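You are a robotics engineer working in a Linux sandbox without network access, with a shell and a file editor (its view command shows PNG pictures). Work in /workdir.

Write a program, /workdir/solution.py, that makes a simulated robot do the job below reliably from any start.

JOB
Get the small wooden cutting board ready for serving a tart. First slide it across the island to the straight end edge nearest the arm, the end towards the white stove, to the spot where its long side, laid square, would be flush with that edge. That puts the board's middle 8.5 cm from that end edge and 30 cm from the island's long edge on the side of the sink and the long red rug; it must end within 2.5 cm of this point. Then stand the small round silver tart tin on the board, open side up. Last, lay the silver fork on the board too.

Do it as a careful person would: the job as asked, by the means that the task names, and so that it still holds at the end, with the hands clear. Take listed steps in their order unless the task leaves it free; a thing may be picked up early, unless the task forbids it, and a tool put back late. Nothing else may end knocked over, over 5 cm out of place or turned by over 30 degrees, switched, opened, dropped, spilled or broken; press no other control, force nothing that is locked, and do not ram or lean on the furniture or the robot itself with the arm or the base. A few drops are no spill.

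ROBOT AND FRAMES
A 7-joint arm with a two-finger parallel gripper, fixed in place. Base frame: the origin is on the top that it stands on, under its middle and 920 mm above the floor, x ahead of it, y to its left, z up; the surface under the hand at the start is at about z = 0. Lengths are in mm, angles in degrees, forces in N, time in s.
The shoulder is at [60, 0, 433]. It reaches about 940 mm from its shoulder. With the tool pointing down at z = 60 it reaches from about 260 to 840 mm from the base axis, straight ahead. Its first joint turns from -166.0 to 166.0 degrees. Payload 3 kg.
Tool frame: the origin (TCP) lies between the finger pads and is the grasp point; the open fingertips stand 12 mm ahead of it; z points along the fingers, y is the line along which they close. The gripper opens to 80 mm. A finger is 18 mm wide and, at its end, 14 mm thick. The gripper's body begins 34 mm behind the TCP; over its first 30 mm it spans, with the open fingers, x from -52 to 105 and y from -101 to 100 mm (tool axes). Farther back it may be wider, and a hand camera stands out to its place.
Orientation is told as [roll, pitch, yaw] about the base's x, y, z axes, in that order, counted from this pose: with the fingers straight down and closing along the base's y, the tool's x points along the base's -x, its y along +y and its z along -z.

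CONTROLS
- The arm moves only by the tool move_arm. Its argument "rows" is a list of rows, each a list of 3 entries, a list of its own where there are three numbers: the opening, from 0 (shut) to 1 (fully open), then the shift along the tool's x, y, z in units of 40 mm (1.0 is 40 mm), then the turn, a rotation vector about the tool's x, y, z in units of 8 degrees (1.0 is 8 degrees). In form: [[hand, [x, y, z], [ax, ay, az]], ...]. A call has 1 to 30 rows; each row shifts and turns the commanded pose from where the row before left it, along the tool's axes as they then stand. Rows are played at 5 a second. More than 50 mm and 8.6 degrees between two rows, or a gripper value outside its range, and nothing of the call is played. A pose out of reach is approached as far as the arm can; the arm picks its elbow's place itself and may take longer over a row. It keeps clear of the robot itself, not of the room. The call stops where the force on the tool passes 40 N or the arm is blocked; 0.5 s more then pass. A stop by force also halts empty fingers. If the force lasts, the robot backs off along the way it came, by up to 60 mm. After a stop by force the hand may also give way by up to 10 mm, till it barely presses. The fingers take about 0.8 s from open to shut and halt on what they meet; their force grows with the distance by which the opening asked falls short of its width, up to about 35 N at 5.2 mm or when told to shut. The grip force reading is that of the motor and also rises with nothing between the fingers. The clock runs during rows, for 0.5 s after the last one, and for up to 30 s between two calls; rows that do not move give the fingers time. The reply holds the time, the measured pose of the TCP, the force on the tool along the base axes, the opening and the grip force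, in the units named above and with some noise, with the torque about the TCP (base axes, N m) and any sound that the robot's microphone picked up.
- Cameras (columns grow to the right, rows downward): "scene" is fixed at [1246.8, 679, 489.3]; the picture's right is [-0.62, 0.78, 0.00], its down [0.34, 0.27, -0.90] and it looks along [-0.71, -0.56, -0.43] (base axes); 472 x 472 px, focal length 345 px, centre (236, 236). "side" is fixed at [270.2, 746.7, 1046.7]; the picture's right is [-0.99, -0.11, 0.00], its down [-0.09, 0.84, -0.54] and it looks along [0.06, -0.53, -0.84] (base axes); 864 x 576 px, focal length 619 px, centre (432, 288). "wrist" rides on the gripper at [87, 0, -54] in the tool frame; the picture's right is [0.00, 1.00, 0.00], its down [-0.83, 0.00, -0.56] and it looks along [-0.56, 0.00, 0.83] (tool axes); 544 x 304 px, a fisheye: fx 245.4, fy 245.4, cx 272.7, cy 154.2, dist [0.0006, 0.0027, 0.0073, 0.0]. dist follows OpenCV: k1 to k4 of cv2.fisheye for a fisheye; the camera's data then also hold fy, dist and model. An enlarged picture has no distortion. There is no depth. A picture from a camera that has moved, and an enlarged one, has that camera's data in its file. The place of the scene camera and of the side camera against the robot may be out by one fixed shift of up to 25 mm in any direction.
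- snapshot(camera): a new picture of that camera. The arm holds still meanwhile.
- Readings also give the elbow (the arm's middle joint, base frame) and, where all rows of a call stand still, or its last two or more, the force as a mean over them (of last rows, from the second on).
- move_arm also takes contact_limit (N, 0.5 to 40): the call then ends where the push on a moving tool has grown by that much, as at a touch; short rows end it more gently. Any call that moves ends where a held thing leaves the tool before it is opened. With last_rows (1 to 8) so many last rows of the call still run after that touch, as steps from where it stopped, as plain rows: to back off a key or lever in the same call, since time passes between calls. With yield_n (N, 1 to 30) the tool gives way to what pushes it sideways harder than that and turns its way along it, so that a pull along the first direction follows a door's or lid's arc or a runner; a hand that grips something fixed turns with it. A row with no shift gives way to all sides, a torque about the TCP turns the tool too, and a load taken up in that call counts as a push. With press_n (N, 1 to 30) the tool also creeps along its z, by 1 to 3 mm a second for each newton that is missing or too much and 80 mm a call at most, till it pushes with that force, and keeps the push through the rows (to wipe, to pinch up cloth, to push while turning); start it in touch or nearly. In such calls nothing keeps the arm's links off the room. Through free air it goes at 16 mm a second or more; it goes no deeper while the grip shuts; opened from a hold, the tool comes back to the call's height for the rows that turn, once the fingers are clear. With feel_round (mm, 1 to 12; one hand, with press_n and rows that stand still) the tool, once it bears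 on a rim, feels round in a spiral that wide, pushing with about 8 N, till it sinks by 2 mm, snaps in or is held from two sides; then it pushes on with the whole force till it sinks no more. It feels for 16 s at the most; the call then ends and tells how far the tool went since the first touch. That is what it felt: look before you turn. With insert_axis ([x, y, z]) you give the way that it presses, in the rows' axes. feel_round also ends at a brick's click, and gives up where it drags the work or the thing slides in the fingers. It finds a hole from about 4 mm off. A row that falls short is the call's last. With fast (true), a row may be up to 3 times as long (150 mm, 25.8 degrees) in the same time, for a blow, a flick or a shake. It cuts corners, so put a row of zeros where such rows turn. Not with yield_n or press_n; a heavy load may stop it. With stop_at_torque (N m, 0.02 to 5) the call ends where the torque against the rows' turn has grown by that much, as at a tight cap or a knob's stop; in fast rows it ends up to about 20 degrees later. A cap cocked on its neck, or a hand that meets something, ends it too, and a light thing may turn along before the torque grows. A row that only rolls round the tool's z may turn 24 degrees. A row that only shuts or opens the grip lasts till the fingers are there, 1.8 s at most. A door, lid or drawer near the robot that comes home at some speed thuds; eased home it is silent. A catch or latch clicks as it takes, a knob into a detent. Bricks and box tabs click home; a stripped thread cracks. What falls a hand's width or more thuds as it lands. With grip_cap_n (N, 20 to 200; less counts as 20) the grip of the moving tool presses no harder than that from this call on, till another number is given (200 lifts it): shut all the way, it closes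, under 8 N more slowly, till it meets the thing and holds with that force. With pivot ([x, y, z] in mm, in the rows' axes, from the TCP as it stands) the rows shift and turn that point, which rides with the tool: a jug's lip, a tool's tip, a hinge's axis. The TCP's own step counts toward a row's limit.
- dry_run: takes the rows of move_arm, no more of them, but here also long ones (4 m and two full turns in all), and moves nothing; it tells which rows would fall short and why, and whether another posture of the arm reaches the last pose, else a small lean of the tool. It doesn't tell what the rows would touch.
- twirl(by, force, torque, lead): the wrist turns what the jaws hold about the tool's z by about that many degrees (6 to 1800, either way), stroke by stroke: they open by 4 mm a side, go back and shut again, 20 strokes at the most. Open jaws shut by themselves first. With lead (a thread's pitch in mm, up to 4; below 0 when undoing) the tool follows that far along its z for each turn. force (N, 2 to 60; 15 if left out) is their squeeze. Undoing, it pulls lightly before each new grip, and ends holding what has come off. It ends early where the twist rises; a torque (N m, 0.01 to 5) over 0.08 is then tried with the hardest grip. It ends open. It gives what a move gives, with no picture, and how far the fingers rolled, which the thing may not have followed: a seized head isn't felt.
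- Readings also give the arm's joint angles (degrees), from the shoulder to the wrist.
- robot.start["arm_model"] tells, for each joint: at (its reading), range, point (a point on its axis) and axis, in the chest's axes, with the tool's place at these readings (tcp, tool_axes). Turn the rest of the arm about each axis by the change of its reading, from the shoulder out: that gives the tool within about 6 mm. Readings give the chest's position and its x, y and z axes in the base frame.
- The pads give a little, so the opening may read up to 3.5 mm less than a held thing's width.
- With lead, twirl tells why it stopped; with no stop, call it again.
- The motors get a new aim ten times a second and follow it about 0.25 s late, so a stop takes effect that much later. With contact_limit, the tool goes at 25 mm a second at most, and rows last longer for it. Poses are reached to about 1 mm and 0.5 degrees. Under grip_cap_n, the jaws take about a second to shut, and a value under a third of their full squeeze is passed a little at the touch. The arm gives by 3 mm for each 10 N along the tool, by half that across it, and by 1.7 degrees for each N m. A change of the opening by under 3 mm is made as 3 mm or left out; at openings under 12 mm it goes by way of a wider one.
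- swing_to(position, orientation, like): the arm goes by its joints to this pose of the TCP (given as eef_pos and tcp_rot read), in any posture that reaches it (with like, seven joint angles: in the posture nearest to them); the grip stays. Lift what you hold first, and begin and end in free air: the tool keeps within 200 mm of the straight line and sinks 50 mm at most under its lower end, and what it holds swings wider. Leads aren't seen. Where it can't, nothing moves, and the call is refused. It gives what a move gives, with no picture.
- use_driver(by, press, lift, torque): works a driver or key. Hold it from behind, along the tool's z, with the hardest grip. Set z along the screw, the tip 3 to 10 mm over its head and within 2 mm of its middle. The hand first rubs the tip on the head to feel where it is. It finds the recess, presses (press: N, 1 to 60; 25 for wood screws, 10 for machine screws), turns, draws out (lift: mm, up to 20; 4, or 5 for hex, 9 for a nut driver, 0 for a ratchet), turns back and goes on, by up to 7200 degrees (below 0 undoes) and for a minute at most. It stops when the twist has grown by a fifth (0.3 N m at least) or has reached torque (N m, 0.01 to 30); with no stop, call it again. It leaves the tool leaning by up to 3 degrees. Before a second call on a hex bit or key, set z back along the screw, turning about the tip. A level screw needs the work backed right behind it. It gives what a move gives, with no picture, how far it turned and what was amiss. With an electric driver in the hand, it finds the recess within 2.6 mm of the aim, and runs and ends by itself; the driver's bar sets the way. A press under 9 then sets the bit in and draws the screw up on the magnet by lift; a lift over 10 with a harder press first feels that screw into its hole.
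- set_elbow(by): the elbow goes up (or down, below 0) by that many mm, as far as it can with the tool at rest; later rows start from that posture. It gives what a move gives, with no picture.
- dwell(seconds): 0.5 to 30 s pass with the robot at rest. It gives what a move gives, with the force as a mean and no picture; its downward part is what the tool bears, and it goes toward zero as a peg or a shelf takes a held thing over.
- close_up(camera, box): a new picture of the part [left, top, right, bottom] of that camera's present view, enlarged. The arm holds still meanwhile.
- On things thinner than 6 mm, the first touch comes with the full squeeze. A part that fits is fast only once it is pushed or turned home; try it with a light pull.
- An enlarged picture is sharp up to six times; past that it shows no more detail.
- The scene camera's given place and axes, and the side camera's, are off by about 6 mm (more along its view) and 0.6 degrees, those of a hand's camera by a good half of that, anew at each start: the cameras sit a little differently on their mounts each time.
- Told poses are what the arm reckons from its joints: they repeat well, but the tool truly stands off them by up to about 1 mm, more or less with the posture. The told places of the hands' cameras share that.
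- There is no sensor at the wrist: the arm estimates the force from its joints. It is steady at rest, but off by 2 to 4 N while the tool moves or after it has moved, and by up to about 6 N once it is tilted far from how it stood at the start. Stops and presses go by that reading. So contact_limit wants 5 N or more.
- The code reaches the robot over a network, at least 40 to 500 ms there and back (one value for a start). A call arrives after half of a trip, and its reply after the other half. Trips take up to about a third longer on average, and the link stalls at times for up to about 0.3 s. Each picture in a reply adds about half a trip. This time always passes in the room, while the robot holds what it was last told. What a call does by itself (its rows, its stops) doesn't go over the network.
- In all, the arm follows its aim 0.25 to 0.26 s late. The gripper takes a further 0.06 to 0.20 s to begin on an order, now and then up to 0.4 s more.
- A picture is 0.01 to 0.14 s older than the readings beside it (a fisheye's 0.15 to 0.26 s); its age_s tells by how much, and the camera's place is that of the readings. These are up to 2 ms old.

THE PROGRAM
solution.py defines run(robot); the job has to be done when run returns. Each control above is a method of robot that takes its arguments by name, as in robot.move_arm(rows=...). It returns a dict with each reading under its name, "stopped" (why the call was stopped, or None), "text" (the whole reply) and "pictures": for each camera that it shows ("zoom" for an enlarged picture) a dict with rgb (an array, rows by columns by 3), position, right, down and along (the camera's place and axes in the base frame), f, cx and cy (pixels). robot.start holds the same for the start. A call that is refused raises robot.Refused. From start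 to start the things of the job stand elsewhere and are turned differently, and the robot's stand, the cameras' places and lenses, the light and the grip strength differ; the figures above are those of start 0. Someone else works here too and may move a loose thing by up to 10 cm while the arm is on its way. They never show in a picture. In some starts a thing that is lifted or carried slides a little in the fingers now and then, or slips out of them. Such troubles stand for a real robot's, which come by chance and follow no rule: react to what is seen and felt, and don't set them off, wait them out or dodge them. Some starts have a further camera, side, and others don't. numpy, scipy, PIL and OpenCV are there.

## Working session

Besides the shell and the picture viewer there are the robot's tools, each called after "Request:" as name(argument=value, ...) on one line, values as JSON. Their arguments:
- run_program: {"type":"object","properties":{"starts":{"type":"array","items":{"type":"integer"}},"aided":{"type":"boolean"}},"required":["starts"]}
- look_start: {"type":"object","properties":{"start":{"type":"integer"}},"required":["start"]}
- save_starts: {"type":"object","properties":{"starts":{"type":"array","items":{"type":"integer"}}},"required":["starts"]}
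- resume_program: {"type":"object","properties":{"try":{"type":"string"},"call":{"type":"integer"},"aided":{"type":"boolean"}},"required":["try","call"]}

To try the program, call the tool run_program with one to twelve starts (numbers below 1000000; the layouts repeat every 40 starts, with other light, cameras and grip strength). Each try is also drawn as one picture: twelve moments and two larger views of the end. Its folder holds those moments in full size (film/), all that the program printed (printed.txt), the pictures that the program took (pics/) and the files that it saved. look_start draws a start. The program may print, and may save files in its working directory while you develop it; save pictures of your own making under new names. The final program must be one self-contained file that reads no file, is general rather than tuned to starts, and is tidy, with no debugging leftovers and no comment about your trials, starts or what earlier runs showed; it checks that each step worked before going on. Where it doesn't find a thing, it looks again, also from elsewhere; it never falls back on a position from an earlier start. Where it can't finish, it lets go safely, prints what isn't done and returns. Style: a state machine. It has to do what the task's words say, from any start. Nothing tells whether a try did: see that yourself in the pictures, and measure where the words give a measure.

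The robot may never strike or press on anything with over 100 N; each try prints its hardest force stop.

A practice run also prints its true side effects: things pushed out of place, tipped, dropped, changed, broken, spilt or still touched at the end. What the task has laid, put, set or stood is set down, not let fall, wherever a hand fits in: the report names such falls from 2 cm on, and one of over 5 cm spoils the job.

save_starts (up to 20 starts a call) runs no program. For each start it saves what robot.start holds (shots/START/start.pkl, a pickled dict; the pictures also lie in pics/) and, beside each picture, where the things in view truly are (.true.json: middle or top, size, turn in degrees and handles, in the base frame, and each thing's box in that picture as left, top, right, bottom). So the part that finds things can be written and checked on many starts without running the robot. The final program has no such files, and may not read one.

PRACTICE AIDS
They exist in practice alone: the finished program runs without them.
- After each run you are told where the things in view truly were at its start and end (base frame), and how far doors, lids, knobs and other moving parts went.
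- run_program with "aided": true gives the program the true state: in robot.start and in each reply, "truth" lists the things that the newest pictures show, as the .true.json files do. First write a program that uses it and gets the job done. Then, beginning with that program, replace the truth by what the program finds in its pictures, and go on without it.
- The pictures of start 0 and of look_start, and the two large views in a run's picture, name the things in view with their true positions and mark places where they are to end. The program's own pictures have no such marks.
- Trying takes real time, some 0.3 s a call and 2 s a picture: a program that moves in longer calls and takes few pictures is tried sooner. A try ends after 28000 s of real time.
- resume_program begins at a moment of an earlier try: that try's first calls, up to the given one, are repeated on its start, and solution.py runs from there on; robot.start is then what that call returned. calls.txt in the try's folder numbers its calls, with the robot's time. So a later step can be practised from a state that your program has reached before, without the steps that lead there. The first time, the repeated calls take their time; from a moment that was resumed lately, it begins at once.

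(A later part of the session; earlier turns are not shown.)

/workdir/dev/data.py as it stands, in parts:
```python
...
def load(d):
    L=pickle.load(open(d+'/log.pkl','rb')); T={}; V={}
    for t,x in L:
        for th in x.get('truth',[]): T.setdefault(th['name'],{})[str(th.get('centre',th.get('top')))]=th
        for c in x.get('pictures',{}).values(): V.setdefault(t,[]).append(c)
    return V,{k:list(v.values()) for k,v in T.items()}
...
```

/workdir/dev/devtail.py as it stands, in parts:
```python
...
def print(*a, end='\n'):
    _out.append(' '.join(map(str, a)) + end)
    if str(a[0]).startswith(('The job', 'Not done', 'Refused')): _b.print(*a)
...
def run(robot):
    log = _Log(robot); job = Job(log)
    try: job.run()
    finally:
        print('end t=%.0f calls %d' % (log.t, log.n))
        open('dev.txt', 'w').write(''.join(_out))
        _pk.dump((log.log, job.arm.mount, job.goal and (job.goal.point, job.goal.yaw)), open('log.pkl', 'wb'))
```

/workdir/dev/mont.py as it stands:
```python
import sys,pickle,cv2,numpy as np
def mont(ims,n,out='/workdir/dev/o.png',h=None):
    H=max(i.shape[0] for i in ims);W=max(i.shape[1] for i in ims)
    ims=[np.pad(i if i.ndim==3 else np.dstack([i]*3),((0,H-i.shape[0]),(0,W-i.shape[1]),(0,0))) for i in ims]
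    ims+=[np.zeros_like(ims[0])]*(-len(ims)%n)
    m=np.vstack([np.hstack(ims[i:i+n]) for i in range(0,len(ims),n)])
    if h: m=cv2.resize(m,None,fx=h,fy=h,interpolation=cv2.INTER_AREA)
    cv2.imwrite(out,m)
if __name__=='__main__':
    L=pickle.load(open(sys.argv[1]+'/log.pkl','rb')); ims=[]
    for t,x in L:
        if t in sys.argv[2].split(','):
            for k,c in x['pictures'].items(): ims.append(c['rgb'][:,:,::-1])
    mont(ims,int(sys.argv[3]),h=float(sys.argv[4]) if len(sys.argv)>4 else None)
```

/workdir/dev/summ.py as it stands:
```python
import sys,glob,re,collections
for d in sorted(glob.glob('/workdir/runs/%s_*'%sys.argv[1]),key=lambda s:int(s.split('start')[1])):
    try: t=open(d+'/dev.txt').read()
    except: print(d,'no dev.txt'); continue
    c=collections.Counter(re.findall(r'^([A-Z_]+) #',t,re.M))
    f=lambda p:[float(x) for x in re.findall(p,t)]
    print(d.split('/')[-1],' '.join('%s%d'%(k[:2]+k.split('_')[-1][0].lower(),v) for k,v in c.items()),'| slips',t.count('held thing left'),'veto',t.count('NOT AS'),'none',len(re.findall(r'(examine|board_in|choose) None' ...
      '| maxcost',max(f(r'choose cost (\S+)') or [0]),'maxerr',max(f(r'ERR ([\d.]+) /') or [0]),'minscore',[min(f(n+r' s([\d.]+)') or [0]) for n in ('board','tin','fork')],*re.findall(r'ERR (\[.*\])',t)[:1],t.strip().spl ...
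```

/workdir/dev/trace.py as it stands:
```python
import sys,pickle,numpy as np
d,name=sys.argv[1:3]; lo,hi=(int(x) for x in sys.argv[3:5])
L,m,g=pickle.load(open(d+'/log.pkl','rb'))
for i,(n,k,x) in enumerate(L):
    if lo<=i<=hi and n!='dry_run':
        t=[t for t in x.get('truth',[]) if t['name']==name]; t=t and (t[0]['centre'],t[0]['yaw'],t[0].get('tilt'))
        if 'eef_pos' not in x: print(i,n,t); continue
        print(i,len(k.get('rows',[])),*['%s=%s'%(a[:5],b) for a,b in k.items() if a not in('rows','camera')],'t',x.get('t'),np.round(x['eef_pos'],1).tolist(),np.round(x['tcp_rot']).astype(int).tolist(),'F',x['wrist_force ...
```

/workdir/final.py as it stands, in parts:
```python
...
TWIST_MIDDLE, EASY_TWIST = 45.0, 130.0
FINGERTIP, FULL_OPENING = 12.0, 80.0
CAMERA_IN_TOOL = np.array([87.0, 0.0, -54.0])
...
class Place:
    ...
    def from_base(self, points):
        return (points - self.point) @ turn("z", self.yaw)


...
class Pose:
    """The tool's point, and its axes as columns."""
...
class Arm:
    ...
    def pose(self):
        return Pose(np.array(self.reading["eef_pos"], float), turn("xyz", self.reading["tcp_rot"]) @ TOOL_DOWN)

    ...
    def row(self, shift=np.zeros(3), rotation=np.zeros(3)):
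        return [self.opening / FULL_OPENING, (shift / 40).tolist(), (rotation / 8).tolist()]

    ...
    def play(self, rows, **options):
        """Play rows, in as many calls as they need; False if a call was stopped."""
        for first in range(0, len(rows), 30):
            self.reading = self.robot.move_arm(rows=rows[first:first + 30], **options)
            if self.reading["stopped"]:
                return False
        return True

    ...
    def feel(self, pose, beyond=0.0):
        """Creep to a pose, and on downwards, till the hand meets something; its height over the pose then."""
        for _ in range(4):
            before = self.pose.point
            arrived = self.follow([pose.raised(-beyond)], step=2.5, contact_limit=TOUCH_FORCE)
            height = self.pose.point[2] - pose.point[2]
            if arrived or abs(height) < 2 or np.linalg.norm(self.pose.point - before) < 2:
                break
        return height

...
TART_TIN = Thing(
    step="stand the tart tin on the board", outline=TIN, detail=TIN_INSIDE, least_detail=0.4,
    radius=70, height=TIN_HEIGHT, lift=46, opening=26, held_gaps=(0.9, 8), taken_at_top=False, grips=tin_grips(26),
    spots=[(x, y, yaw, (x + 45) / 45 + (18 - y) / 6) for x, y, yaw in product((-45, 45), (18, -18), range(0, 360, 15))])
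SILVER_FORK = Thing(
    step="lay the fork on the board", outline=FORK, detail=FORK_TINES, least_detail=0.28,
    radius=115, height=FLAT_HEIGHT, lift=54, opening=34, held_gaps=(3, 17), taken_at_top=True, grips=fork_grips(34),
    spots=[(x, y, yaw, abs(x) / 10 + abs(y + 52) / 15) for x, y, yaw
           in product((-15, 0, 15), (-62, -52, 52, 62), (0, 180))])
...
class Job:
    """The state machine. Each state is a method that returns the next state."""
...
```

```bash
cd /workdir && python dev/trace.py runs/014_start10 'tart tin' 72 82;  python dev/trace.py runs/014_start10 'bread board' 72 82 | cut -c1-20,90-; python - <<'E'
import pickle
L,m,g=pickle.load(open('runs/014_start10/log.pkl','rb'))
for i in (75,76,77): print(L[i][2]['stopped'])
print(L[75][2]['text'])
E
grep -B3 -A3 'NOT AS' runs/014_start1[3-9]/dev.txt | grep -E 'examine|board_in|NOT|choose' | cut -c1-150
```

```text
73 23 t 125.0 [380.6, 663.7, 82.5] [-24, 0, 65] F [1.9, -0.1, -1.5] gap 1.8 ([416.0, 648.0, 54.0], -49.0, 12)
74 snapshot ([416.0, 647.0, 54.0], -49.0, 12)
75 27 conta=6.0 t 128.0 [380.8, 665.0, 54.0] [-24, 0, 65] F [0.2, 0.6, 0.8] gap 0.0 ([422.0, 645.0, 35.0], -46.0, 2)
76 16 conta=6.0 t 130.5 [381.1, 664.3, 38.2] [-24, 0, 65] F [0.4, -0.5, 0.0] gap 0.0 ([418.0, 651.0, 51.0], -52.0, 56)
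77 10 conta=6.0 t 131.6 [380.9, 664.8, 38.2] [-24, 0, 65] F [1.1, -0.7, 0.4] gap 0.0 ([422.0, 652.0, 51.0], -46.0, 53)
78 3 t 133.2 [381.9, 666.8, 42.7] [-24, 0, 65] F [2.2, 1.6, 4.9] gap 21.4 ([438.0, 647.0, 44.0], -39.0, 25)
79 5 t 134.8 [363.0, 673.2, 83.8] [-24, 0, 65] F [1.6, 0.3, -1.2] gap 22.0 ([443.0, 647.0, 34.0], -30.0, 0)
80 3 t 136.1 [363.5, 675.6, 88.8] [-24, 0, 65] F [0.5, 0.1, -0.8] gap 22.0 ([443.0, 647.0, 34.0], -30.0, 0)
81 10 t 138.7 [417.0, 576.2, 318.4] [0, 5, 58] F [1.0, -0.6, -0.2] gap 80.0 ([443.0, 647.0, 34.0], -30.0, 0)
82 snapshot ([443.0, 647.0, 34.0], -30.0, 0)
73 23 t 125.0 [380.60, 11.0], -45.0, 0)
74 snapshot ([435.0,
75 27 conta=6.0 t 12.0, 605.0, 11.0], -45.0, 0)
76 16 conta=6.0 t 135.0, 605.0, 11.0], -45.0, 0)
77 10 conta=6.0 t 135.0, 605.0, 11.0], -45.0, 0)
78 3 t 133.2 [381.9, 11.0], -45.0, 0)
79 5 t 134.8 [363.0,, 11.0], -45.0, 0)
80 3 t 136.1 [363.5,, 11.0], -45.0, 0)
81 10 t 138.7 [417.00, 11.0], -45.0, 0)
82 snapshot ([426.0,
stopped in row 13: the held thing left the tool; the commanded pose is now the measured one
stopped in row 9: the force on the tool changed by as much as was asked; the commanded pose now lies on the row's line, as far along as the tool got
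stopped in row 3: the force on the tool changed by as much as was asked; the commanded pose now lies on the row's line, as far along as the tool got
t: 128.0
eef_pos: [380.8, 665.0, 54.0]
tcp_rot: [-23.9, -0.1, 64.9]
wrist_force: [0.2, 0.6, 0.8]
torque: [0.06, -0.14, 0.08]
finger_gap: 0.0
gripper_force: 16.7
joint angles: [73.2, 69.9, -7.1, 64.6, -22.4, 50.2, 20.9]
elbow: [163.1, 308.0, 464.1]
joints allow a turn about the tool's z of: [110.0, -240.0]
chest position: [-0.1, -0.0, 433.0]
chest axes: [[1.0, 0.0, 0.0], [0.0, 1.0, 0.0], [0.0, 0.0, 1.0]]
stopped in row 13: the held thing left the tool; the commanded pose is now the measured one
runs/014_start13/dev.txt-   examine silver fork s0.81 at [712, -324, 0] yaw -4 ERR 2.3 / 0.4 (tilt 0) 0
runs/014_start13/dev.txt-   choose cost 1.2 (best 1.2) att [ -3.  -4. -35.] strain 0.0 gripcost 0.2
runs/014_start13/dev.txt:   NOT AS EXPECTED; go on False
runs/014_start13/dev.txt-   examine silver fork s0.82 at [744, -277, 0] yaw -3 ERR 1.9 / 0.4 (tilt 0) 0
runs/014_start15/dev.txt-   examine tart tin s0.89 at [747, -80, 0] yaw 0 ERR 0.7 / 0.0 (tilt 0) 0
runs/014_start15/dev.txt-   choose cost 0.3 (best 0.3) att [ 20.  -9. -24.] strain 0.0 gripcost 0.0
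runs/014_start15/dev.txt:   NOT AS EXPECTED; go on False
runs/014_start15/dev.txt-   examine tart tin s0.90 at [707, -110, 0] yaw 0 ERR 1.0 / 0.0 (tilt 0) 0
runs/014_start17/dev.txt-   examine silver fork s0.77 at [686, -313, 0] yaw -179 ERR 3.2 / 0.1 (tilt 0) 0
runs/014_start17/dev.txt-   choose cost 0.3 (best 0.3) att [  0.   0. -31.] strain 0.0 gripcost 0.0
runs/014_start17/dev.txt:   NOT AS EXPECTED; go on False
runs/014_start17/dev.txt-   examine silver fork s0.82 at [769, -271, 0] yaw -180 ERR 3.0 / -0.5 (tilt 0) 0
runs/014_start18/dev.txt-   choose cost -0.6 (best -0.6) att [  0.   0. -31.] strain 0.0 [  0. -25.  34.]
runs/014_start18/dev.txt:   NOT AS EXPECTED; go on False
runs/014_start18/dev.txt-   board_in bread board s0.52 at [-168, -155, 0] yaw -5 ERR 2.5 / -0.4 (tilt 0)
runs/014_start19/dev.txt-   choose cost -0.6 (best -0.6) att [  0.   0. -13.] strain 0.0 [  0. -25.  34.]
runs/014_start19/dev.txt:   NOT AS EXPECTED; go on False
runs/014_start19/dev.txt-   board_in bread board s0.73 at [95, -40, 0] yaw 0 ERR 4.1 / 0.1 (tilt 0)
```

```bash
cd /workdir && python - <<'E'
def sub(f,a,b):
    s=open(f).read(); assert s.count(a)==1,(f,a,s.count(a)); open(f,'w').write(s.replace(a,b))
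sub('src/e_arm.py','''        """Creep to a pose, and on downwards, till the hand meets something; its height over the pose then."""
''','''        """Creep to a pose, and on downwards, till the hand meets something or loses what it holds.
        Returns its height over the pose then."""
''')
sub('src/e_arm.py','''            if arrived or abs(height) < 2 or np.linalg.norm(self.pose.point - before) < 2:
''','''            if arrived or abs(height) < 2 or np.linalg.norm(self.pose.point - before) < 2 or self.gap < SHUT_GAP:
''')
sub('src/a_head.py','FINGERTIP, FULL_OPENING = 12.0, 80.0','FINGERTIP, FULL_OPENING, SHUT_GAP = 12.0, 80.0, 0.7')
sub('src/f_things.py','held_gaps=(0.9, 8)','held_gaps=(SHUT_GAP, 8)')
E
cat > dev/inject.py <<'E'

# ---- dev: drop things on purpose at awkward places of the carry
_rng = np.random.default_rng()
_plan = {id(TART_TIN): [500 + _rng.uniform(-25, 35), 130 + _rng.uniform(-15, 35)],
         id(SILVER_FORK): [500 + _rng.uniform(-20, 40), _rng.uniform(380, 440), _rng.uniform(100, 220)]}
_carry0 = Job.carry
def _carry(job):
    arm = job.arm; plan = _plan[id(job.thing)]; move0 = arm.move
    off = (job.places[job.thing].point - arm.pose.point) @ arm.pose.axes
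    x0 = job.goal.from_base(job.places[job.thing].point)[0]
    while plan and plan[0] > x0 - 40: plan.pop(0)
    def move(way, step=45):
        arm.move = move0
        if not plan or step != 25: return move0(way, step)
        rows = arm.rows(way, step, 8); P = arm.pose
        for i, (o, s, r) in enumerate(rows):
            P = Pose(P.point + P.axes @ np.array(s) * 40, P.axes @ Rotation.from_rotvec(np.array(r) * 8, degrees=True).as_matrix())
            if job.goal.from_base(P.point + P.axes @ off)[0] < plan[0] + 25: break
        print('   INJECT drop at x', round(plan.pop(0)))
        rows = rows[:i + 3]
        for r in rows[i + 1:]: r[0] = 0.33
        if len(rows) > 30: arm.play(rows[:-10]); rows = rows[-10:]
        arm.play(rows); arm.play([arm.row()] * 3)
        return False
    arm.move = move
    try: return _carry0(job)
    finally: arm.move = move0
Job.carry = _carry
E
cat > build.sh <<'E'
#!/bin/sh
cd /workdir; cat src/[a-z]_*.py > final.py
if [ "$1" = dev ]; then cat final.py dev/devtail.py $2 > solution.py; else cp final.py solution.py; fi
python -c "import solution" && wc -l solution.py
E
./build.sh dev dev/inject.py
```

```text
1205 solution.py
```

Request:
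run_program(starts=[46,47,49,55], aided=true)

```text
start 46: the program crashed; ended at 142 s after 83 calls; force stops 0; side effects: tart tin is still touched; picture: runs/015_start46/film.png
truly, at the start (base frame, mm): bread board middle [133.0, 432.0, 11.0], turned -45.0 degrees; island end top [354.0, 57.0, 0.0], turned -45.0 degrees; tart tin middle [863.0, -82.0, 12.0], turned -100.0 degrees; silver fork middle [788.0, -169.0, 5.0], turned 121.0 degrees; walnut middle [556.0, -154.0, 13.0], turned -58.0 degrees; cake plate middle [504.0, -348.0, 17.0], turned -45.0 degrees; cake plate middle [504.0, -348.0, 10.0], turned -45.0 degrees; silver soup spoon middle [672.0, -247.0, 4.0], turned -40.0 degrees; wooden spoon middle [636.0, 29.0, 4.0], turned 40.0 degrees; walnut middle [754.0, 30.0, 13.0], turned -52.0 degrees; dish cloth middle [434.0, 135.0, 1.0], its own corners [[268.0, 125.0, 1.0], [436.0, -27.0, 1.0], [591.0, 142.0, 1.0], [423.0, 294.0, 1.0]], 100% lying open; knob middle [149.0, -276.0, 275.0], turned -45.0 degrees; kitchen roll middle [149.0, -276.0, 125.0], turned -45.0 degrees
truly, at the end (base frame, mm): bread board middle [433.0, 536.0, 11.0], turned -45.0 degrees; island end top [354.0, 57.0, 0.0], turned -45.0 degrees; tart tin middle [414.0, 576.0, 66.0], turned -61.0 degrees; silver fork middle [788.0, -169.0, 5.0], turned 121.0 degrees; dish cloth middle [434.0, 135.0, 1.0], its own corners [[268.0, 125.0, 1.0], [436.0, -27.0, 1.0], [591.0, 142.0, 1.0], [423.0, 294.0, 1.0]], 100% lying open
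truly, parts that move: top island drawer slides from 0 (shut) to 390 (open) mm: 0 at the start, 0 to 0 on the way, 0 at the end; second island drawer slides from 0 (shut) to 390 (open) mm: 0 at the start, 0 to 0 on the way, 0 at the end
Traceback (most recent call last):
  File "solution.py", line 1173, in run
    try: job.run()
         ~~~~~~~^^
  File "solution.py", line 831, in run
    state = getattr(self, state.name.lower())()
  File "solution.py", line 1203, in _carry
    try: return _carry0(job)
                ~~~~~~~^^^^^
  File "solution.py", line 1151, in g
    print('%s #%d t=%.0f' % (name.upper(), self.robot.n, self.robot.t)); r = f(self)
                                                                             ~^^^^^^
  File "solution.py", line 961, in carry
    arrived = self.destination and arm.move(self.carry_way(via, self.destination), step=25)
                                   ~~~~~~~~^^^^^^^^^^^^^^^^^^^^^^^^^^^^^^^^^^^^^^^^^^^^^^^^
  File "solution.py", line 1191, in move
    if not plan or step != 25: return move0(way, step)
                                      ~~~~~^^^^^^^^^^^
  File "solution.py", line 1146, in g
    r = f(self, *a, **k); after(self, r, *a, **k); return r
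                          ~~~~~^^^^^^^^^^^^^^^^^^
TypeError: <lambda>() takes 3 positional arguments but 4 were given

start 47: the program crashed; ended at 144 s after 86 calls; force stops 0; side effects: none; picture: runs/015_start47/film.png
truly, at the start (base frame, mm): bread board middle [183.0, 528.0, 11.0], turned -45.0 degrees; island end top [354.0, 57.0, 0.0], turned -45.0 degrees; tart tin middle [906.0, -67.0, 12.0], turned 109.0 degrees; silver fork middle [692.0, -169.0, 5.0], turned -36.0 degrees; dish cloth middle [434.0, 135.0, 1.0], its own corners [[268.0, 125.0, 1.0], [436.0, -27.0, 1.0], [591.0, 142.0, 1.0], [423.0, 294.0, 1.0]], 100% lying open
truly, at the end (base frame, mm): bread board middle [429.0, 537.0, 11.0], turned -42.0 degrees; island end top [354.0, 57.0, 0.0], turned -45.0 degrees; tart tin middle [642.0, 185.0, 12.0], turned 133.0 degrees; silver fork middle [692.0, -169.0, 5.0], turned -36.0 degrees; dish cloth middle [434.0, 135.0, 1.0], its own corners [[268.0, 125.0, 1.0], [436.0, -27.0, 1.0], [591.0, 142.0, 1.0], [423.0, 294.0, 1.0]], 100% lying open; wooden spoon middle [637.0, 28.0, 4.0], turned 40.0 degrees; walnut middle [754.0, 30.0, 13.0], turned -52.0 degrees; walnut middle [831.0, 80.0, 13.0], turned -46.0 degrees; walnut middle [556.0, -154.0, 13.0], turned -58.0 degrees
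truly, parts that move: top island drawer slides from 0 (shut) to 390 (open) mm: 0 at the start, 0 to 0 on the way, 0 at the end; second island drawer slides from 0 (shut) to 390 (open) mm: 0 at the start, 0 to 0 on the way, 0 at the end
Traceback (most recent call last):
  File "solution.py", line 1173, in run
    try: job.run()
         ~~~~~~~^^
  File "solution.py", line 831, in run
    state = getattr(self, state.name.lower())()
  File "solution.py", line 1203, in _carry
    try: return _carry0(job)
                ~~~~~~~^^^^^
  File "solution.py", line 1151, in g
    print('%s #%d t=%.0f' % (name.upper(), self.robot.n, self.robot.t)); r = f(self)
                                                                             ~^^^^^^
  File "solution.py", line 961, in carry
    arrived = self.destination and arm.move(self.carry_way(via, self.destination), step=25)
                                   ~~~~~~~~^^^^^^^^^^^^^^^^^^^^^^^^^^^^^^^^^^^^^^^^^^^^^^^^
  File "solution.py", line 1191, in move
    if not plan or step != 25: return move0(way, step)
                                      ~~~~~^^^^^^^^^^^
  File "solution.py", line 1146, in g
    r = f(self, *a, **k); after(self, r, *a, **k); return r
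                          ~~~~~^^^^^^^^^^^^^^^^^^
TypeError: <lambda>() takes 3 positional arguments but 4 were given

start 49: the program crashed; ended at 133 s after 77 calls; force stops 0; side effects: tart tin is still touched; picture: runs/015_start49/film.png
truly, at the start (base frame, mm): bread board middle [315.0, 547.0, 11.0], turned -45.0 degrees; island end top [389.0, 92.0, 0.0], turned -45.0 degrees; tart tin middle [917.0, 26.0, 12.0], turned 168.0 degrees; silver fork middle [799.0, -202.0, 5.0], turned -38.0 degrees; dish cloth middle [469.0, 170.0, 1.0], its own corners [[304.0, 161.0, 1.0], [472.0, 8.0, 1.0], [627.0, 177.0, 1.0], [459.0, 329.0, 1.0]], 100% lying open; wooden spoon middle [672.0, 64.0, 4.0], turned 40.0 degrees
truly, at the end (base frame, mm): bread board middle [469.0, 570.0, 11.0], turned -45.0 degrees; island end top [389.0, 92.0, 0.0], turned -45.0 degrees; tart tin middle [450.0, 609.0, 67.0], turned -107.0 degrees; silver fork middle [799.0, -202.0, 5.0], turned -38.0 degrees; dish cloth middle [469.0, 170.0, 1.0], its own corners [[304.0, 161.0, 1.0], [472.0, 8.0, 1.0], [627.0, 177.0, 1.0], [459.0, 329.0, 1.0]], 100% lying open; top island drawer middle [160.0, 406.0, -174.0], slid to 0.0 (shut 0.0, open 390.0)
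truly, parts that move: top island drawer slides from 0 (shut) to 390 (open) mm: 0 at the start, 0 to 0 on the way, 0 at the end; second island drawer slides from 0 (shut) to 390 (open) mm: 0 at the start, 0 to 0 on the way, 0 at the end
Traceback (most recent call last):
  File "solution.py", line 1173, in run
    try: job.run()
         ~~~~~~~^^
  File "solution.py", line 831, in run
    state = getattr(self, state.name.lower())()
  File "solution.py", line 1203, in _carry
    try: return _carry0(job)
                ~~~~~~~^^^^^
  File "solution.py", line 1151, in g
    print('%s #%d t=%.0f' % (name.upper(), self.robot.n, self.robot.t)); r = f(self)
                                                                             ~^^^^^^
  File "solution.py", line 961, in carry
    arrived = self.destination and arm.move(self.carry_way(via, self.destination), step=25)
                                   ~~~~~~~~^^^^^^^^^^^^^^^^^^^^^^^^^^^^^^^^^^^^^^^^^^^^^^^^
  File "solution.py", line 1191, in move
    if not plan or step != 25: return move0(way, step)
                                      ~~~~~^^^^^^^^^^^
  File "solution.py", line 1146, in g
    r = f(self, *a, **k); after(self, r, *a, **k); return r
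                          ~~~~~^^^^^^^^^^^^^^^^^^
TypeError: <lambda>() takes 3 positional arguments but 4 were given

start 55: the program crashed; ended at 138 s after 77 calls; force stops 0; side effects: tart tin is still touched; picture: runs/015_start55/film.png
truly, at the start (base frame, mm): bread board middle [178.0, 501.0, 11.0], turned -45.0 degrees; island end top [283.0, 127.0, 0.0], turned -45.0 degrees; tart tin middle [836.0, 21.0, 12.0], turned -20.0 degrees; silver fork middle [636.0, -127.0, 5.0], turned -49.0 degrees; dish cloth middle [363.0, 206.0, 1.0], its own corners [[198.0, 196.0, 1.0], [365.0, 44.0, 1.0], [521.0, 212.0, 1.0], [353.0, 365.0, 1.0]], 100% lying open; wooden spoon middle [566.0, 99.0, 4.0], turned 40.0 degrees; walnut middle [683.0, 101.0, 13.0], turned -52.0 degrees; walnut middle [761.0, 151.0, 13.0], turned -46.0 degrees
truly, at the end (base frame, mm): bread board middle [365.0, 606.0, 11.0], turned -45.0 degrees; island end top [283.0, 127.0, 0.0], turned -45.0 degrees; tart tin middle [347.0, 646.0, 67.0], turned 38.0 degrees; silver fork middle [636.0, -127.0, 5.0], turned -49.0 degrees; dish cloth middle [363.0, 206.0, 1.0], its own corners [[198.0, 196.0, 1.0], [365.0, 44.0, 1.0], [521.0, 212.0, 1.0], [353.0, 365.0, 1.0]], 100% lying open
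truly, parts that move: top island drawer slides from 0 (shut) to 390 (open) mm: 0 at the start, 0 to 0 on the way, 0 at the end; second island drawer slides from 0 (shut) to 390 (open) mm: 0 at the start, 0 to 0 on the way, 0 at the end
Traceback (most recent call last):
  File "solution.py", line 1173, in run
    try: job.run()
         ~~~~~~~^^
  File "solution.py", line 831, in run
    state = getattr(self, state.name.lower())()
  File "solution.py", line 1203, in _carry
    try: return _carry0(job)
                ~~~~~~~^^^^^
  File "solution.py", line 1151, in g
    print('%s #%d t=%.0f' % (name.upper(), self.robot.n, self.robot.t)); r = f(self)
                                                                             ~^^^^^^
  File "solution.py", line 961, in carry
    arrived = self.destination and arm.move(self.carry_way(via, self.destination), step=25)
                                   ~~~~~~~~^^^^^^^^^^^^^^^^^^^^^^^^^^^^^^^^^^^^^^^^^^^^^^^^
  File "solution.py", line 1191, in move
    if not plan or step != 25: return move0(way, step)
                                      ~~~~~^^^^^^^^^^^
  File "solution.py", line 1146, in g
    r = f(self, *a, **k); after(self, r, *a, **k); return r
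                          ~~~~~^^^^^^^^^^^^^^^^^^
TypeError: <lambda>() takes 3 positional arguments but 4 were given
```

```bash
cd /workdir && sed -i 's/return move0(way, step)/return move0(way, step=step)/' dev/inject.py && python - <<'E'
s=open('dev/devtail.py').read()
s=s.replace('''    try: job.run()
''','''    try: job.run()
    except Exception:
        import traceback; print(traceback.format_exc()); _b.print('CRASH')
''')
open('dev/devtail.py','w').write(s)
E
./build.sh dev dev/inject.py; python dev/summ.py 015; grep -hE 'INJECT|examine' runs/015_*/dev.txt
```

```text
1207 solution.py
015_start46 SUs1 FIb4 SLb1 FIt4 PIu4 CAc3 | slips 0 veto 2 none 0 dry 0 movefail 1 otherstops 2 | maxcost 0.4 maxerr 2.1 minscore [0.69, 0.6, 0] [-0.4  1.4  0. ]    choose cost 0.0 (best 0.0) att [24.   end t=142 calls 83
015_start47 SUs1 FIb5 SLb2 FIt3 PIu3 CAc3 | slips 2 veto 0 none 0 dry 0 movefail -2 otherstops 0 | maxcost 1.0 maxerr 3.0 minscore [0.75, 0.49, 0] [0.5 0.4 0. ]       #86 move_arm stopped: stopped in r end t=144 calls 86
015_start49 SUs1 FIb4 SLb1 FIt3 PIu3 CAc3 | slips 0 veto 0 none 0 dry 0 movefail 0 otherstops 0 | maxcost 3.9 maxerr 3.2 minscore [0.74, 0.85, 0] [0.3 0.2 0. ]    choose cost 0.1 (best 0.1) att [24. - end t=133 calls 77
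015_start55 SUs1 FIb4 SLb1 FIt3 PIu3 CAc3 | slips 0 veto 0 none 0 dry 0 movefail 0 otherstops 0 | maxcost 0.3 maxerr 3.6 minscore [0.77, 0.87, 0] [-0.4  1.1  0. ]    choose cost 0.1 (best 0.1) att [24. - end t=138 calls 77
   examine tart tin s0.90 at [738, -133, 0] yaw 0 ERR 1.3 / 0.0 (tilt 0) 0
   INJECT drop at x 503
   examine tart tin s0.60 at [527, -184, 0] yaw 0 ERR 1.9 / 0.0 (tilt 11) 0
   examine tart tin s0.76 at [527, -184, 0] yaw 0 ERR 1.9 / 0.0 (tilt 11) 0
   INJECT drop at x 116
   examine tart tin s0.89 at [95, -26, 22] yaw 0 ERR 2.1 / 0.0 (tilt 0) 0
   examine tart tin s0.90 at [757, -93, 0] yaw 0 ERR 1.2 / 0.0 (tilt 0) 0
   INJECT drop at x 500
   examine tart tin s0.49 at [470, -126, 0] yaw 0 ERR 3.0 / 0.0 (tilt 9) 0
   INJECT drop at x 126
   examine tart tin s0.91 at [429, -93, 0] yaw 0 ERR 1.3 / 0.0 (tilt 0) 0
   examine tart tin s0.87 at [699, -68, 0] yaw 0 ERR 1.9 / 0.0 (tilt 0) 0
   INJECT drop at x 535
   examine tart tin s0.85 at [539, -165, 0] yaw 0 ERR 1.9 / 0.0 (tilt 0) 0
   INJECT drop at x 153
   examine tart tin s0.88 at [174, -48, 0] yaw 0 ERR 1.7 / 0.0 (tilt 0) 0
   examine tart tin s0.90 at [747, -78, 0] yaw 0 ERR 0.3 / 0.0 (tilt 0) 0
   INJECT drop at x 513
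   examine tart tin s0.90 at [541, -192, 0] yaw 0 ERR 0.9 / 0.0 (tilt 0) 0
   INJECT drop at x 149
   examine tart tin s0.87 at [178, -39, 0] yaw 0 ERR 1.7 / 0.0 (tilt 0) 0
```

Request:
run_program(starts=[46,47,49,55], aided=true)

```text
start 46: the program ran to its end; ended at 253 s after 171 calls; force stops 0; side effects: tart tin was let fall 4 cm into its place; picture: runs/016_start46/film.png
truly, at the start (base frame, mm): bread board middle [133.0, 432.0, 11.0], turned -45.0 degrees; island end top [354.0, 57.0, 0.0], turned -45.0 degrees; tart tin middle [863.0, -82.0, 12.0], turned -100.0 degrees; silver fork middle [788.0, -169.0, 5.0], turned 121.0 degrees; walnut middle [556.0, -154.0, 13.0], turned -58.0 degrees; cake plate middle [504.0, -348.0, 17.0], turned -45.0 degrees; cake plate middle [504.0, -348.0, 10.0], turned -45.0 degrees; silver soup spoon middle [672.0, -247.0, 4.0], turned -40.0 degrees; wooden spoon middle [636.0, 29.0, 4.0], turned 40.0 degrees; walnut middle [754.0, 30.0, 13.0], turned -52.0 degrees; dish cloth middle [434.0, 135.0, 1.0], its own corners [[268.0, 125.0, 1.0], [436.0, -27.0, 1.0], [591.0, 142.0, 1.0], [423.0, 294.0, 1.0]], 100% lying open; knob middle [149.0, -276.0, 275.0], turned -45.0 degrees; kitchen roll middle [149.0, -276.0, 125.0], turned -45.0 degrees
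truly, at the end (base frame, mm): bread board middle [434.0, 535.0, 11.0], turned -45.0 degrees; island end top [354.0, 57.0, 0.0], turned -45.0 degrees; tart tin middle [513.0, 391.0, 22.0], turned -52.0 degrees; silver fork middle [788.0, -169.0, 5.0], turned 121.0 degrees; dish cloth middle [434.0, 135.0, 1.0], its own corners [[268.0, 125.0, 1.0], [436.0, -27.0, 1.0], [591.0, 142.0, 1.0], [423.0, 294.0, 1.0]], 100% lying open; wooden spoon middle [636.0, 29.0, 4.0], turned 40.0 degrees
truly, parts that move: top island drawer slides from 0 (shut) to 390 (open) mm: 0 at the start, 0 to 0 on the way, 0 at the end; second island drawer slides from 0 (shut) to 390 (open) mm: 0 at the start, 0 to 0 on the way, 0 at the end
Not done: stand the tart tin on the board; lay the fork on the board.

start 47: the program ran to its end; ended at 308 s after 187 calls; force stops 0; side effects: none; picture: runs/016_start47/film.png
truly, at the start (base frame, mm): bread board middle [183.0, 528.0, 11.0], turned -45.0 degrees; island end top [354.0, 57.0, 0.0], turned -45.0 degrees; tart tin middle [906.0, -67.0, 12.0], turned 109.0 degrees; silver fork middle [692.0, -169.0, 5.0], turned -36.0 degrees; dish cloth middle [434.0, 135.0, 1.0], its own corners [[268.0, 125.0, 1.0], [436.0, -27.0, 1.0], [591.0, 142.0, 1.0], [423.0, 294.0, 1.0]], 100% lying open
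truly, at the end (base frame, mm): bread board middle [432.0, 536.0, 11.0], turned -44.0 degrees; island end top [354.0, 57.0, 0.0], turned -45.0 degrees; tart tin middle [414.0, 575.0, 34.0], turned 163.0 degrees; silver fork middle [398.0, 495.0, 27.0], turned 136.0 degrees; dish cloth middle [448.0, 133.0, 1.0], its own corners [[282.0, 137.0, 1.0], [438.0, -29.0, 1.0], [605.0, 127.0, 1.0], [452.0, 292.0, 1.0]], 100% lying open
truly, parts that move: top island drawer slides from 0 (shut) to 390 (open) mm: 0 at the start, 0 to 0 on the way, 0 at the end; second island drawer slides from 0 (shut) to 390 (open) mm: 0 at the start, 0 to 0 on the way, 0 at the end
The job is done.

start 49: the program ran to its end; ended at 254 s after 169 calls; force stops 0; side effects: none; picture: runs/016_start49/film.png
truly, at the start (base frame, mm): bread board middle [315.0, 547.0, 11.0], turned -45.0 degrees; island end top [389.0, 92.0, 0.0], turned -45.0 degrees; tart tin middle [917.0, 26.0, 12.0], turned 168.0 degrees; silver fork middle [799.0, -202.0, 5.0], turned -38.0 degrees; dish cloth middle [469.0, 170.0, 1.0], its own corners [[304.0, 161.0, 1.0], [472.0, 8.0, 1.0], [627.0, 177.0, 1.0], [459.0, 329.0, 1.0]], 100% lying open; wooden spoon middle [672.0, 64.0, 4.0], turned 40.0 degrees
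truly, at the end (base frame, mm): bread board middle [471.0, 572.0, 11.0], turned -44.0 degrees; island end top [389.0, 92.0, 0.0], turned -45.0 degrees; tart tin middle [553.0, 439.0, 24.0], turned -165.0 degrees; silver fork middle [799.0, -202.0, 5.0], turned -38.0 degrees; dish cloth middle [469.0, 170.0, 1.0], its own corners [[304.0, 161.0, 1.0], [472.0, 8.0, 1.0], [627.0, 177.0, 1.0], [459.0, 329.0, 1.0]], 100% lying open
truly, parts that move: top island drawer slides from 0 (shut) to 390 (open) mm: 0 at the start, 0 to 0 on the way, 0 at the end; second island drawer slides from 0 (shut) to 390 (open) mm: 0 at the start, 0 to 0 on the way, 0 at the end
Not done: stand the tart tin on the board; lay the fork on the board.

start 55: the program ran to its end; ended at 289 s after 173 calls; force stops 0; side effects: none; picture: runs/016_start55/film.png
truly, at the start (base frame, mm): bread board middle [178.0, 501.0, 11.0], turned -45.0 degrees; island end top [283.0, 127.0, 0.0], turned -45.0 degrees; tart tin middle [836.0, 21.0, 12.0], turned -20.0 degrees; silver fork middle [636.0, -127.0, 5.0], turned -49.0 degrees; dish cloth middle [363.0, 206.0, 1.0], its own corners [[198.0, 196.0, 1.0], [365.0, 44.0, 1.0], [521.0, 212.0, 1.0], [353.0, 365.0, 1.0]], 100% lying open; wooden spoon middle [566.0, 99.0, 4.0], turned 40.0 degrees; walnut middle [683.0, 101.0, 13.0], turned -52.0 degrees; walnut middle [761.0, 151.0, 13.0], turned -46.0 degrees
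truly, at the end (base frame, mm): bread board middle [363.0, 606.0, 11.0], turned -44.0 degrees; island end top [283.0, 127.0, 0.0], turned -45.0 degrees; tart tin middle [346.0, 649.0, 34.0], turned -7.0 degrees; silver fork middle [329.0, 565.0, 27.0], turned 134.0 degrees; dish cloth middle [363.0, 206.0, 1.0], its own corners [[198.0, 196.0, 1.0], [365.0, 44.0, 1.0], [521.0, 212.0, 1.0], [353.0, 365.0, 1.0]], 100% lying open
truly, parts that move: top island drawer slides from 0 (shut) to 390 (open) mm: 0 at the start, 0 to 0 on the way, 0 at the end; second island drawer slides from 0 (shut) to 390 (open) mm: 0 at the start, 0 to 0 on the way, 0 at the end
The job is done.
```

```bash
cd /workdir && python dev/summ.py 016; for s in 46 49 47 55; do echo == $s; grep -E 'INJECT|examine|feel|grip 0|stopped|NOT' runs/016_start$s/dev.txt | cut -c1-130 | sed 's/ q \[.*//' | uniq -c | head -50; done; python dev/trace.py runs/016_start46 'tart tin' 165 171;  python dev/trace.py runs/016_start49 'tart tin' 165 171
```

```text
016_start46 SUs1 FIb4 SLb1 FIt5 PIu4 CAc2 GIu1 | slips 0 veto 3 none 12 dry 0 movefail 4 otherstops 7 | maxcost 0.4 maxerr 5.7 minscore [0.74, 0.53, 0] [-0.4  1.6  0. ] Not done: stand the tart tin on the boar end t=253 calls 171
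016_start47 SUs1 FIb12 SLb3 FIt13 PIu7 CAc7 SEd2 | slips 3 veto 1 none 0 dry 0 movefail -3 otherstops 0 | maxcost 6.5 maxerr 3.6 minscore [0.74, 0.89, 0.53] [0.4 0.7 0. ] The job is done. end t=306 calls 187
016_start49 SUs1 FIb6 SLb2 FIt4 PIu3 CAc2 GIu1 | slips 0 veto 2 none 11 dry 0 movefail 0 otherstops 0 | maxcost 4.1 maxerr 7.2 minscore [0.53, 0.49, 0] [0.4 0.5 0. ] Not done: stand the tart tin on the boar end t=254 calls 169
016_start55 SUs1 FIb9 SLb1 FIt14 PIu8 CAc7 SEd2 | slips 0 veto 2 none 0 dry 0 movefail 0 otherstops 0 | maxcost 1.8 maxerr 3.0 minscore [0.75, 0.61, 0.6] [-0.3  0.8  0. ] The job is done. end t=288 calls 173
== 46
      1    feel 0.9
      1       #34 move_arm stopped: None | z 351.6 F [-1.2, 2.1, -0.1] gap 79.9 ['out of reach, approached as far as the arm can: row 7 (r
      1       #35 move_arm stopped: None | z 351.7 F [-0.8, 1.9, 0.3] gap 79.9 ['out of reach, approached as far as the arm can: row 1 (ro
      1    examine tart tin s0.89 at [739, -134, 0] yaw 0 ERR 0.9 / 0.0 (tilt 0) 0
      1    feel -0.0
      1    grip 0 gap 5.5 force 29.3
      1    INJECT drop at x 496
      1    examine tart tin s0.53 at [522, -187, 0] yaw 0 ERR 2.5 / 0.0 (tilt 12) 0
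      1    NOT AS EXPECTED; go on False
      1    examine tart tin s0.69 at [522, -186, 0] yaw 0 ERR 2.8 / 0.0 (tilt 12) 0
      1    NOT AS EXPECTED; go on True
      1    feel 1.0
      1    grip 0 gap 3.7 force 29.1
      1    INJECT drop at x 142
      1    examine None 0
      1       #85 move_arm stopped: None | z 350.4 F [-0.9, 2.0, 1.5] gap 79.9 ['out of reach, approached as far as the arm can: row 7 (ro
      1       #86 move_arm stopped: None | z 350.9 F [-1.4, 2.0, 1.8] gap 79.9 ['out of reach, approached as far as the arm can: row 1 (ro
      1    examine None 0
      1    examine None 20
      1    examine None 35
      1    examine tart tin s0.55 at [155, -42, 0] yaw 0 ERR 5.7 / 0.0 (tilt 24) 35
      1    NOT AS EXPECTED; go on False
      1    examine None 0
      1       #125 move_arm stopped: None | z 351.6 F [-1.4, 2.1, -0.6] gap 79.9 ['out of reach, approached as far as the arm can: row 7 (
      1       #126 move_arm stopped: None | z 351.5 F [-1.4, 2.1, -0.5] gap 79.9 ['out of reach, approached as far as the arm can: row 1 (
      1    examine None 0
      1    examine None 20
      3    examine None 35
      1       #163 move_arm stopped: None | z 351.7 F [-1.4, 2.2, 0.3] gap 79.9 ['out of reach, approached as far as the arm can: row 4 (r
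      2    examine None -35
== 49
      1    feel 0.9
      1    NOT AS EXPECTED; go on False
      1    feel 0.4
      1    examine tart tin s0.87 at [699, -68, 0] yaw 0 ERR 1.4 / 0.0 (tilt 0) 0
      1    feel -0.4
      1    grip 0 gap 2.5 force 30.9
      1    INJECT drop at x 515
      1    examine tart tin s0.56 at [488, -167, 0] yaw 0 ERR 2.7 / 0.0 (tilt 12) 0
      1    feel -0.3
      1    grip 0 gap 5.7 force 30.9
      1    INJECT drop at x 140
      2    examine None 0
      1    examine None 20
      1    examine tart tin s0.49 at [146, -27, 0] yaw 0 ERR 7.2 / 0.0 (tilt 29) 35
      1    NOT AS EXPECTED; go on False
      2    examine None 0
      1    examine None 20
      3    examine None 35
      2    examine None -35
== 47
      1    feel 0.4
      1    NOT AS EXPECTED; go on False
      2    feel 0.4
      1    examine tart tin s0.89 at [757, -93, 0] yaw 0 ERR 1.2 / 0.0 (tilt 0) 0
      1    feel -0.1
      1    grip 0 gap 2.7 force 23.2
      1    INJECT drop at x 498
      1       #65 move_arm stopped: stopped in row 4: the held thing left the tool; the commanded pose is now the measured one | z 67.0 F 
      1    examine tart tin s0.90 at [766, -87, 0] yaw 0 ERR 0.9 / 0.0 (tilt 0) 0
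      1    feel -0.6
      1    grip 0 gap 5.3 force 22.4
      1    INJECT drop at x 158
      1    examine tart tin s0.92 at [176, -9, 0] yaw 0 ERR 2.3 / 0.0 (tilt 0) 0
      1    feel 0.2
      1    grip 0 gap 3.0 force 23.2
      1    feel 3.5
      1    examine tart tin s0.89 at [-45, 13, 22] yaw 0 ERR 1.7 / 0.0 (tilt 0) 0
      1    examine silver fork s0.82 at [681, -315, 0] yaw 9 ERR 2.9 / 0.2 (tilt 0) 0
      1    feel 0.5
      1    grip 0 gap 10.1 force 23.3
      1    INJECT drop at x 498
      1       #118 move_arm stopped: stopped in row 4: the held thing left the tool; the commanded pose is now the measured one | z 65.1 F
      1    examine tart tin s0.89 at [-45, 13, 22] yaw 0 ERR 1.9 / 0.0 (tilt 0) 0
      1    examine silver fork s0.82 at [674, -314, 0] yaw 8 ERR 3.1 / 0.5 (tilt 0) 0
      1    feel 0.4
      1    grip 0 gap 10.2 force 22.8
      1    INJECT drop at x 389
      1    examine tart tin s0.89 at [-45, 13, 22] yaw 0 ERR 1.8 / 0.0 (tilt 0) 0
      1    examine silver fork s0.67 at [408, -152, 0] yaw 82 ERR 3.6 / 0.1 (tilt 1) 0
      1    feel 1.8
      1    grip 0 gap 9.9 force 23.2
      1    INJECT drop at x 204
      1       #155 move_arm stopped: stopped in row 6: the held thing left the tool; the commanded pose is now the measured one | z 65.2 F
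      1    examine tart tin s0.89 at [-45, 13, 22] yaw 0 ERR 1.8 / 0.0 (tilt 0) 0
      1    examine silver fork s0.53 at [395, -168, 0] yaw 78 ERR 3.3 / 0.1 (tilt 1) 0
      1    feel 1.9
      1    grip 0 gap 10.1 force 23.2
      1    feel 0.6
      1    examine tart tin s0.89 at [-45, 14, 22] yaw 0 ERR 1.7 / 0.0 (tilt 0) 0
      1    examine silver fork s0.80 at [-1, -53, 22] yaw -179 ERR 2.5 / -0.1 (tilt 0) 0
== 55
      1    feel -0.1
      1    examine tart tin s0.90 at [746, -79, 0] yaw 0 ERR 0.7 / 0.0 (tilt 0) 0
      1    feel 0.2
      1    grip 0 gap 5.9 force 25.1
      1    INJECT drop at x 485
      1    examine tart tin s0.61 at [521, -177, 0] yaw 0 ERR 1.0 / 0.0 (tilt 12) 0
      1    NOT AS EXPECTED; go on False
      1    examine tart tin s0.73 at [522, -178, 0] yaw 0 ERR 0.9 / 0.0 (tilt 12) 0
      1    NOT AS EXPECTED; go on True
      1    feel 1.4
      1    grip 0 gap 4.0 force 25.3
      1    INJECT drop at x 164
      1    examine tart tin s0.88 at [204, -39, 0] yaw 0 ERR 3.0 / 0.0 (tilt 0) 0
      1    feel 0.7
      1    grip 0 gap 2.6 force 24.7
      1    feel 0.9
      1    examine tart tin s0.88 at [-45, 18, 22] yaw 0 ERR 1.6 / 0.0 (tilt 0) 0
      1    examine silver fork s0.75 at [711, -323, 0] yaw -4 ERR 1.6 / 0.3 (tilt 0) 0
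      1    feel 0.2
      1    grip 0 gap 10.6 force 25.1
      1    INJECT drop at x 537
      1    examine tart tin s0.88 at [-44, 18, 22] yaw 0 ERR 1.4 / 0.0 (tilt 0) 0
      1    examine silver fork s0.76 at [544, -233, 0] yaw 18 ERR 2.1 / -1.1 (tilt 5) 0
      1    feel 0.2
      1    grip 0 gap 10.6 force 24.9
      1    INJECT drop at x 438
      1    examine tart tin s0.88 at [-45, 18, 22] yaw 0 ERR 1.5 / 0.0 (tilt 0) 0
      1    examine silver fork s0.60 at [420, -135, 0] yaw 50 ERR 2.1 / 0.3 (tilt 1) 0
      1    feel 0.0
      1    grip 0 gap 10.2 force 25.2
      1    INJECT drop at x 165
      1    examine tart tin s0.87 at [-45, 18, 22] yaw 0 ERR 1.4 / 0.0 (tilt 0) 0
      1    examine silver fork s0.80 at [197, -39, 0] yaw 122 ERR 3.0 / -0.4 (tilt 0) 0
      1    feel 0.0
      1    grip 0 gap 9.9 force 25.0
      1    feel -0.1
      1    examine tart tin s0.88 at [-45, 18, 22] yaw 0 ERR 1.2 / 0.0 (tilt 0) 0
      1    examine silver fork s0.83 at [1, -53, 22] yaw 179 ERR 3.0 / 0.3 (tilt 0) 0
165 24 t 249.5 [515.2, 388.8, 217.5] [0, 5, 6] F [2.0, 3.4, -0.1] gap 79.9 ([513.0, 391.0, 22.0], -52.0, 24)
166 snapshot ([513.0, 391.0, 22.0], -52.0, 24)
167 close_up ([513.0, 391.0, 22.0], -52.0, 24)
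168 5 t 251.6 [512.7, 396.8, 217.0] [0, 6, 6] F [2.5, 3.4, -0.9] gap 79.9 ([513.0, 391.0, 22.0], -52.0, 24)
169 snapshot ([513.0, 391.0, 22.0], -52.0, 24)
170 close_up ([513.0, 391.0, 22.0], -52.0, 24)
171 3 t 253.4 [512.7, 396.8, 217.0] [0, 6, 6] F [2.5, 3.4, -0.8] gap 79.9 ([513.0, 391.0, 22.0], -52.0, 24)
165 close_up ([553.0, 439.0, 24.0], -165.0, 29)
166 5 t 251.9 [551.4, 445.5, 218.8] [0, 5, 7] F [0.0, 2.4, 0.2] gap 79.6 ([553.0, 439.0, 24.0], -165.0, 29)
167 snapshot ([553.0, 439.0, 24.0], -165.0, 29)
168 close_up ([553.0, 439.0, 24.0], -165.0, 29)
169 3 t 253.5 [551.4, 445.5, 218.8] [0, 5, 7] F [0.0, 2.4, 0.2] gap 79.6 ([553.0, 439.0, 24.0], -165.0, 29)
```

```bash
cd /workdir && cat dev/env2.py; python - <<'E'
import pickle
L,m,g=pickle.load(open('runs/016_start46/log.pkl','rb'))
print(L[34][2]['text']); print(L[32][2].get('joint angles'),L[31][2].get('joint angles'))
for i,(n,k,x) in enumerate(L):
    if n=='close_up': print(i,[(t['centre'],t.get('tilt')) for t in x.get('truth',[]) if t['name']=='tart tin'],end='; ')
E
```

```text
import sys,glob,time,pickle; sys.path.insert(0,'/workdir/dev')
from mont import mont
for f in sorted(glob.glob('/workdir/src/[a-g]_*.py')): exec(compile(open(f).read(),f,'exec'))
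def loadrun(d):
    L,m,g=pickle.load(open(d+'/log.pkl','rb')); V={}; last=L[0][2]
    for i,(n,k,x) in enumerate(L):
        if 'eef_pos' in x: last=x
        for c in (x.get('pictures') or {}).values():
            if n in('snapshot','close_up'): V[i]=View(c,np.array(last['eef_pos'],float),turn('xyz',last['tcp_rot'])@TOOL_DOWN,last['finger_gap'],m); V[i].truth={t['name']:t for t in x.get('truth',[])}; V[i].kind=n
    return L,V,Place(*g)
def mosaic(views,grid):
    f,_=blend(views,grid,lambda f:np.moveaxis(f,-1,0)); return np.moveaxis(f,0,-1)[...,::-1].clip(0,255).astype('u1').copy()
t: 59.5
eef_pos: [613.5, -366.4, 351.6]
tcp_rot: [0.2, 10.1, -33.5]
wrist_force: [-1.2, 2.1, -0.1]
torque: [-0.22, -0.02, 0.05]
finger_gap: 79.9
gripper_force: 0.1
joint angles: [-163.9, -73.2, 89.7, 80.4, 68.2, 101.7, -32.0]
elbow: [373.0, 5.0, 525.0]
out of reach, approached as far as the arm can: row 7 (row 7: joint 1 at its end (1 is at the shoulder); short by 18.0 mm and 2.0 degrees)
joints allow a turn about the tool's z of: [150.0, -170.0]
chest position: [0.2, 0.2, 432.9]
chest axes: [[1.0, 0.0, 0.0], [0.0, 1.0, 0.0], [0.0, 0.0, 1.0]]
[-149.1, -53.9, 110.7, 81.9, 46.4, 87.6, -24.4] None
39 [([863.0, -82.0, 12.0], 0)]; 55 [([670.0, 34.0, 17.0], 12)]; 61 [([670.0, 34.0, 17.0], 12)]; 76 [([513.0, 391.0, 22.0], 24)]; 91 [([513.0, 391.0, 22.0], 24)]; 94 [([513.0, 391.0, 22.0], 24)]; 107 [([513.0, 391.0, 22.0], 24)]; 110 [([513.0, 391.0, 22.0], 24)]; 116 [([513.0, 391.0, 22.0], 24)]; 131 [([513.0, 391.0, 22.0], 24)]; 134 [([513.0, 391.0, 22.0], 24)]; 148 [([513.0, 391.0, 22.0], 24)]; 151 [([513.0, 391.0, 22.0], 24)]; 154 [([513.0, 391.0, 22.0], 24)]; 167 [([513.0, 391.0, 22.0], 24)]; 170 [([513.0, 391.0, 22.0], 24)]; 
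```

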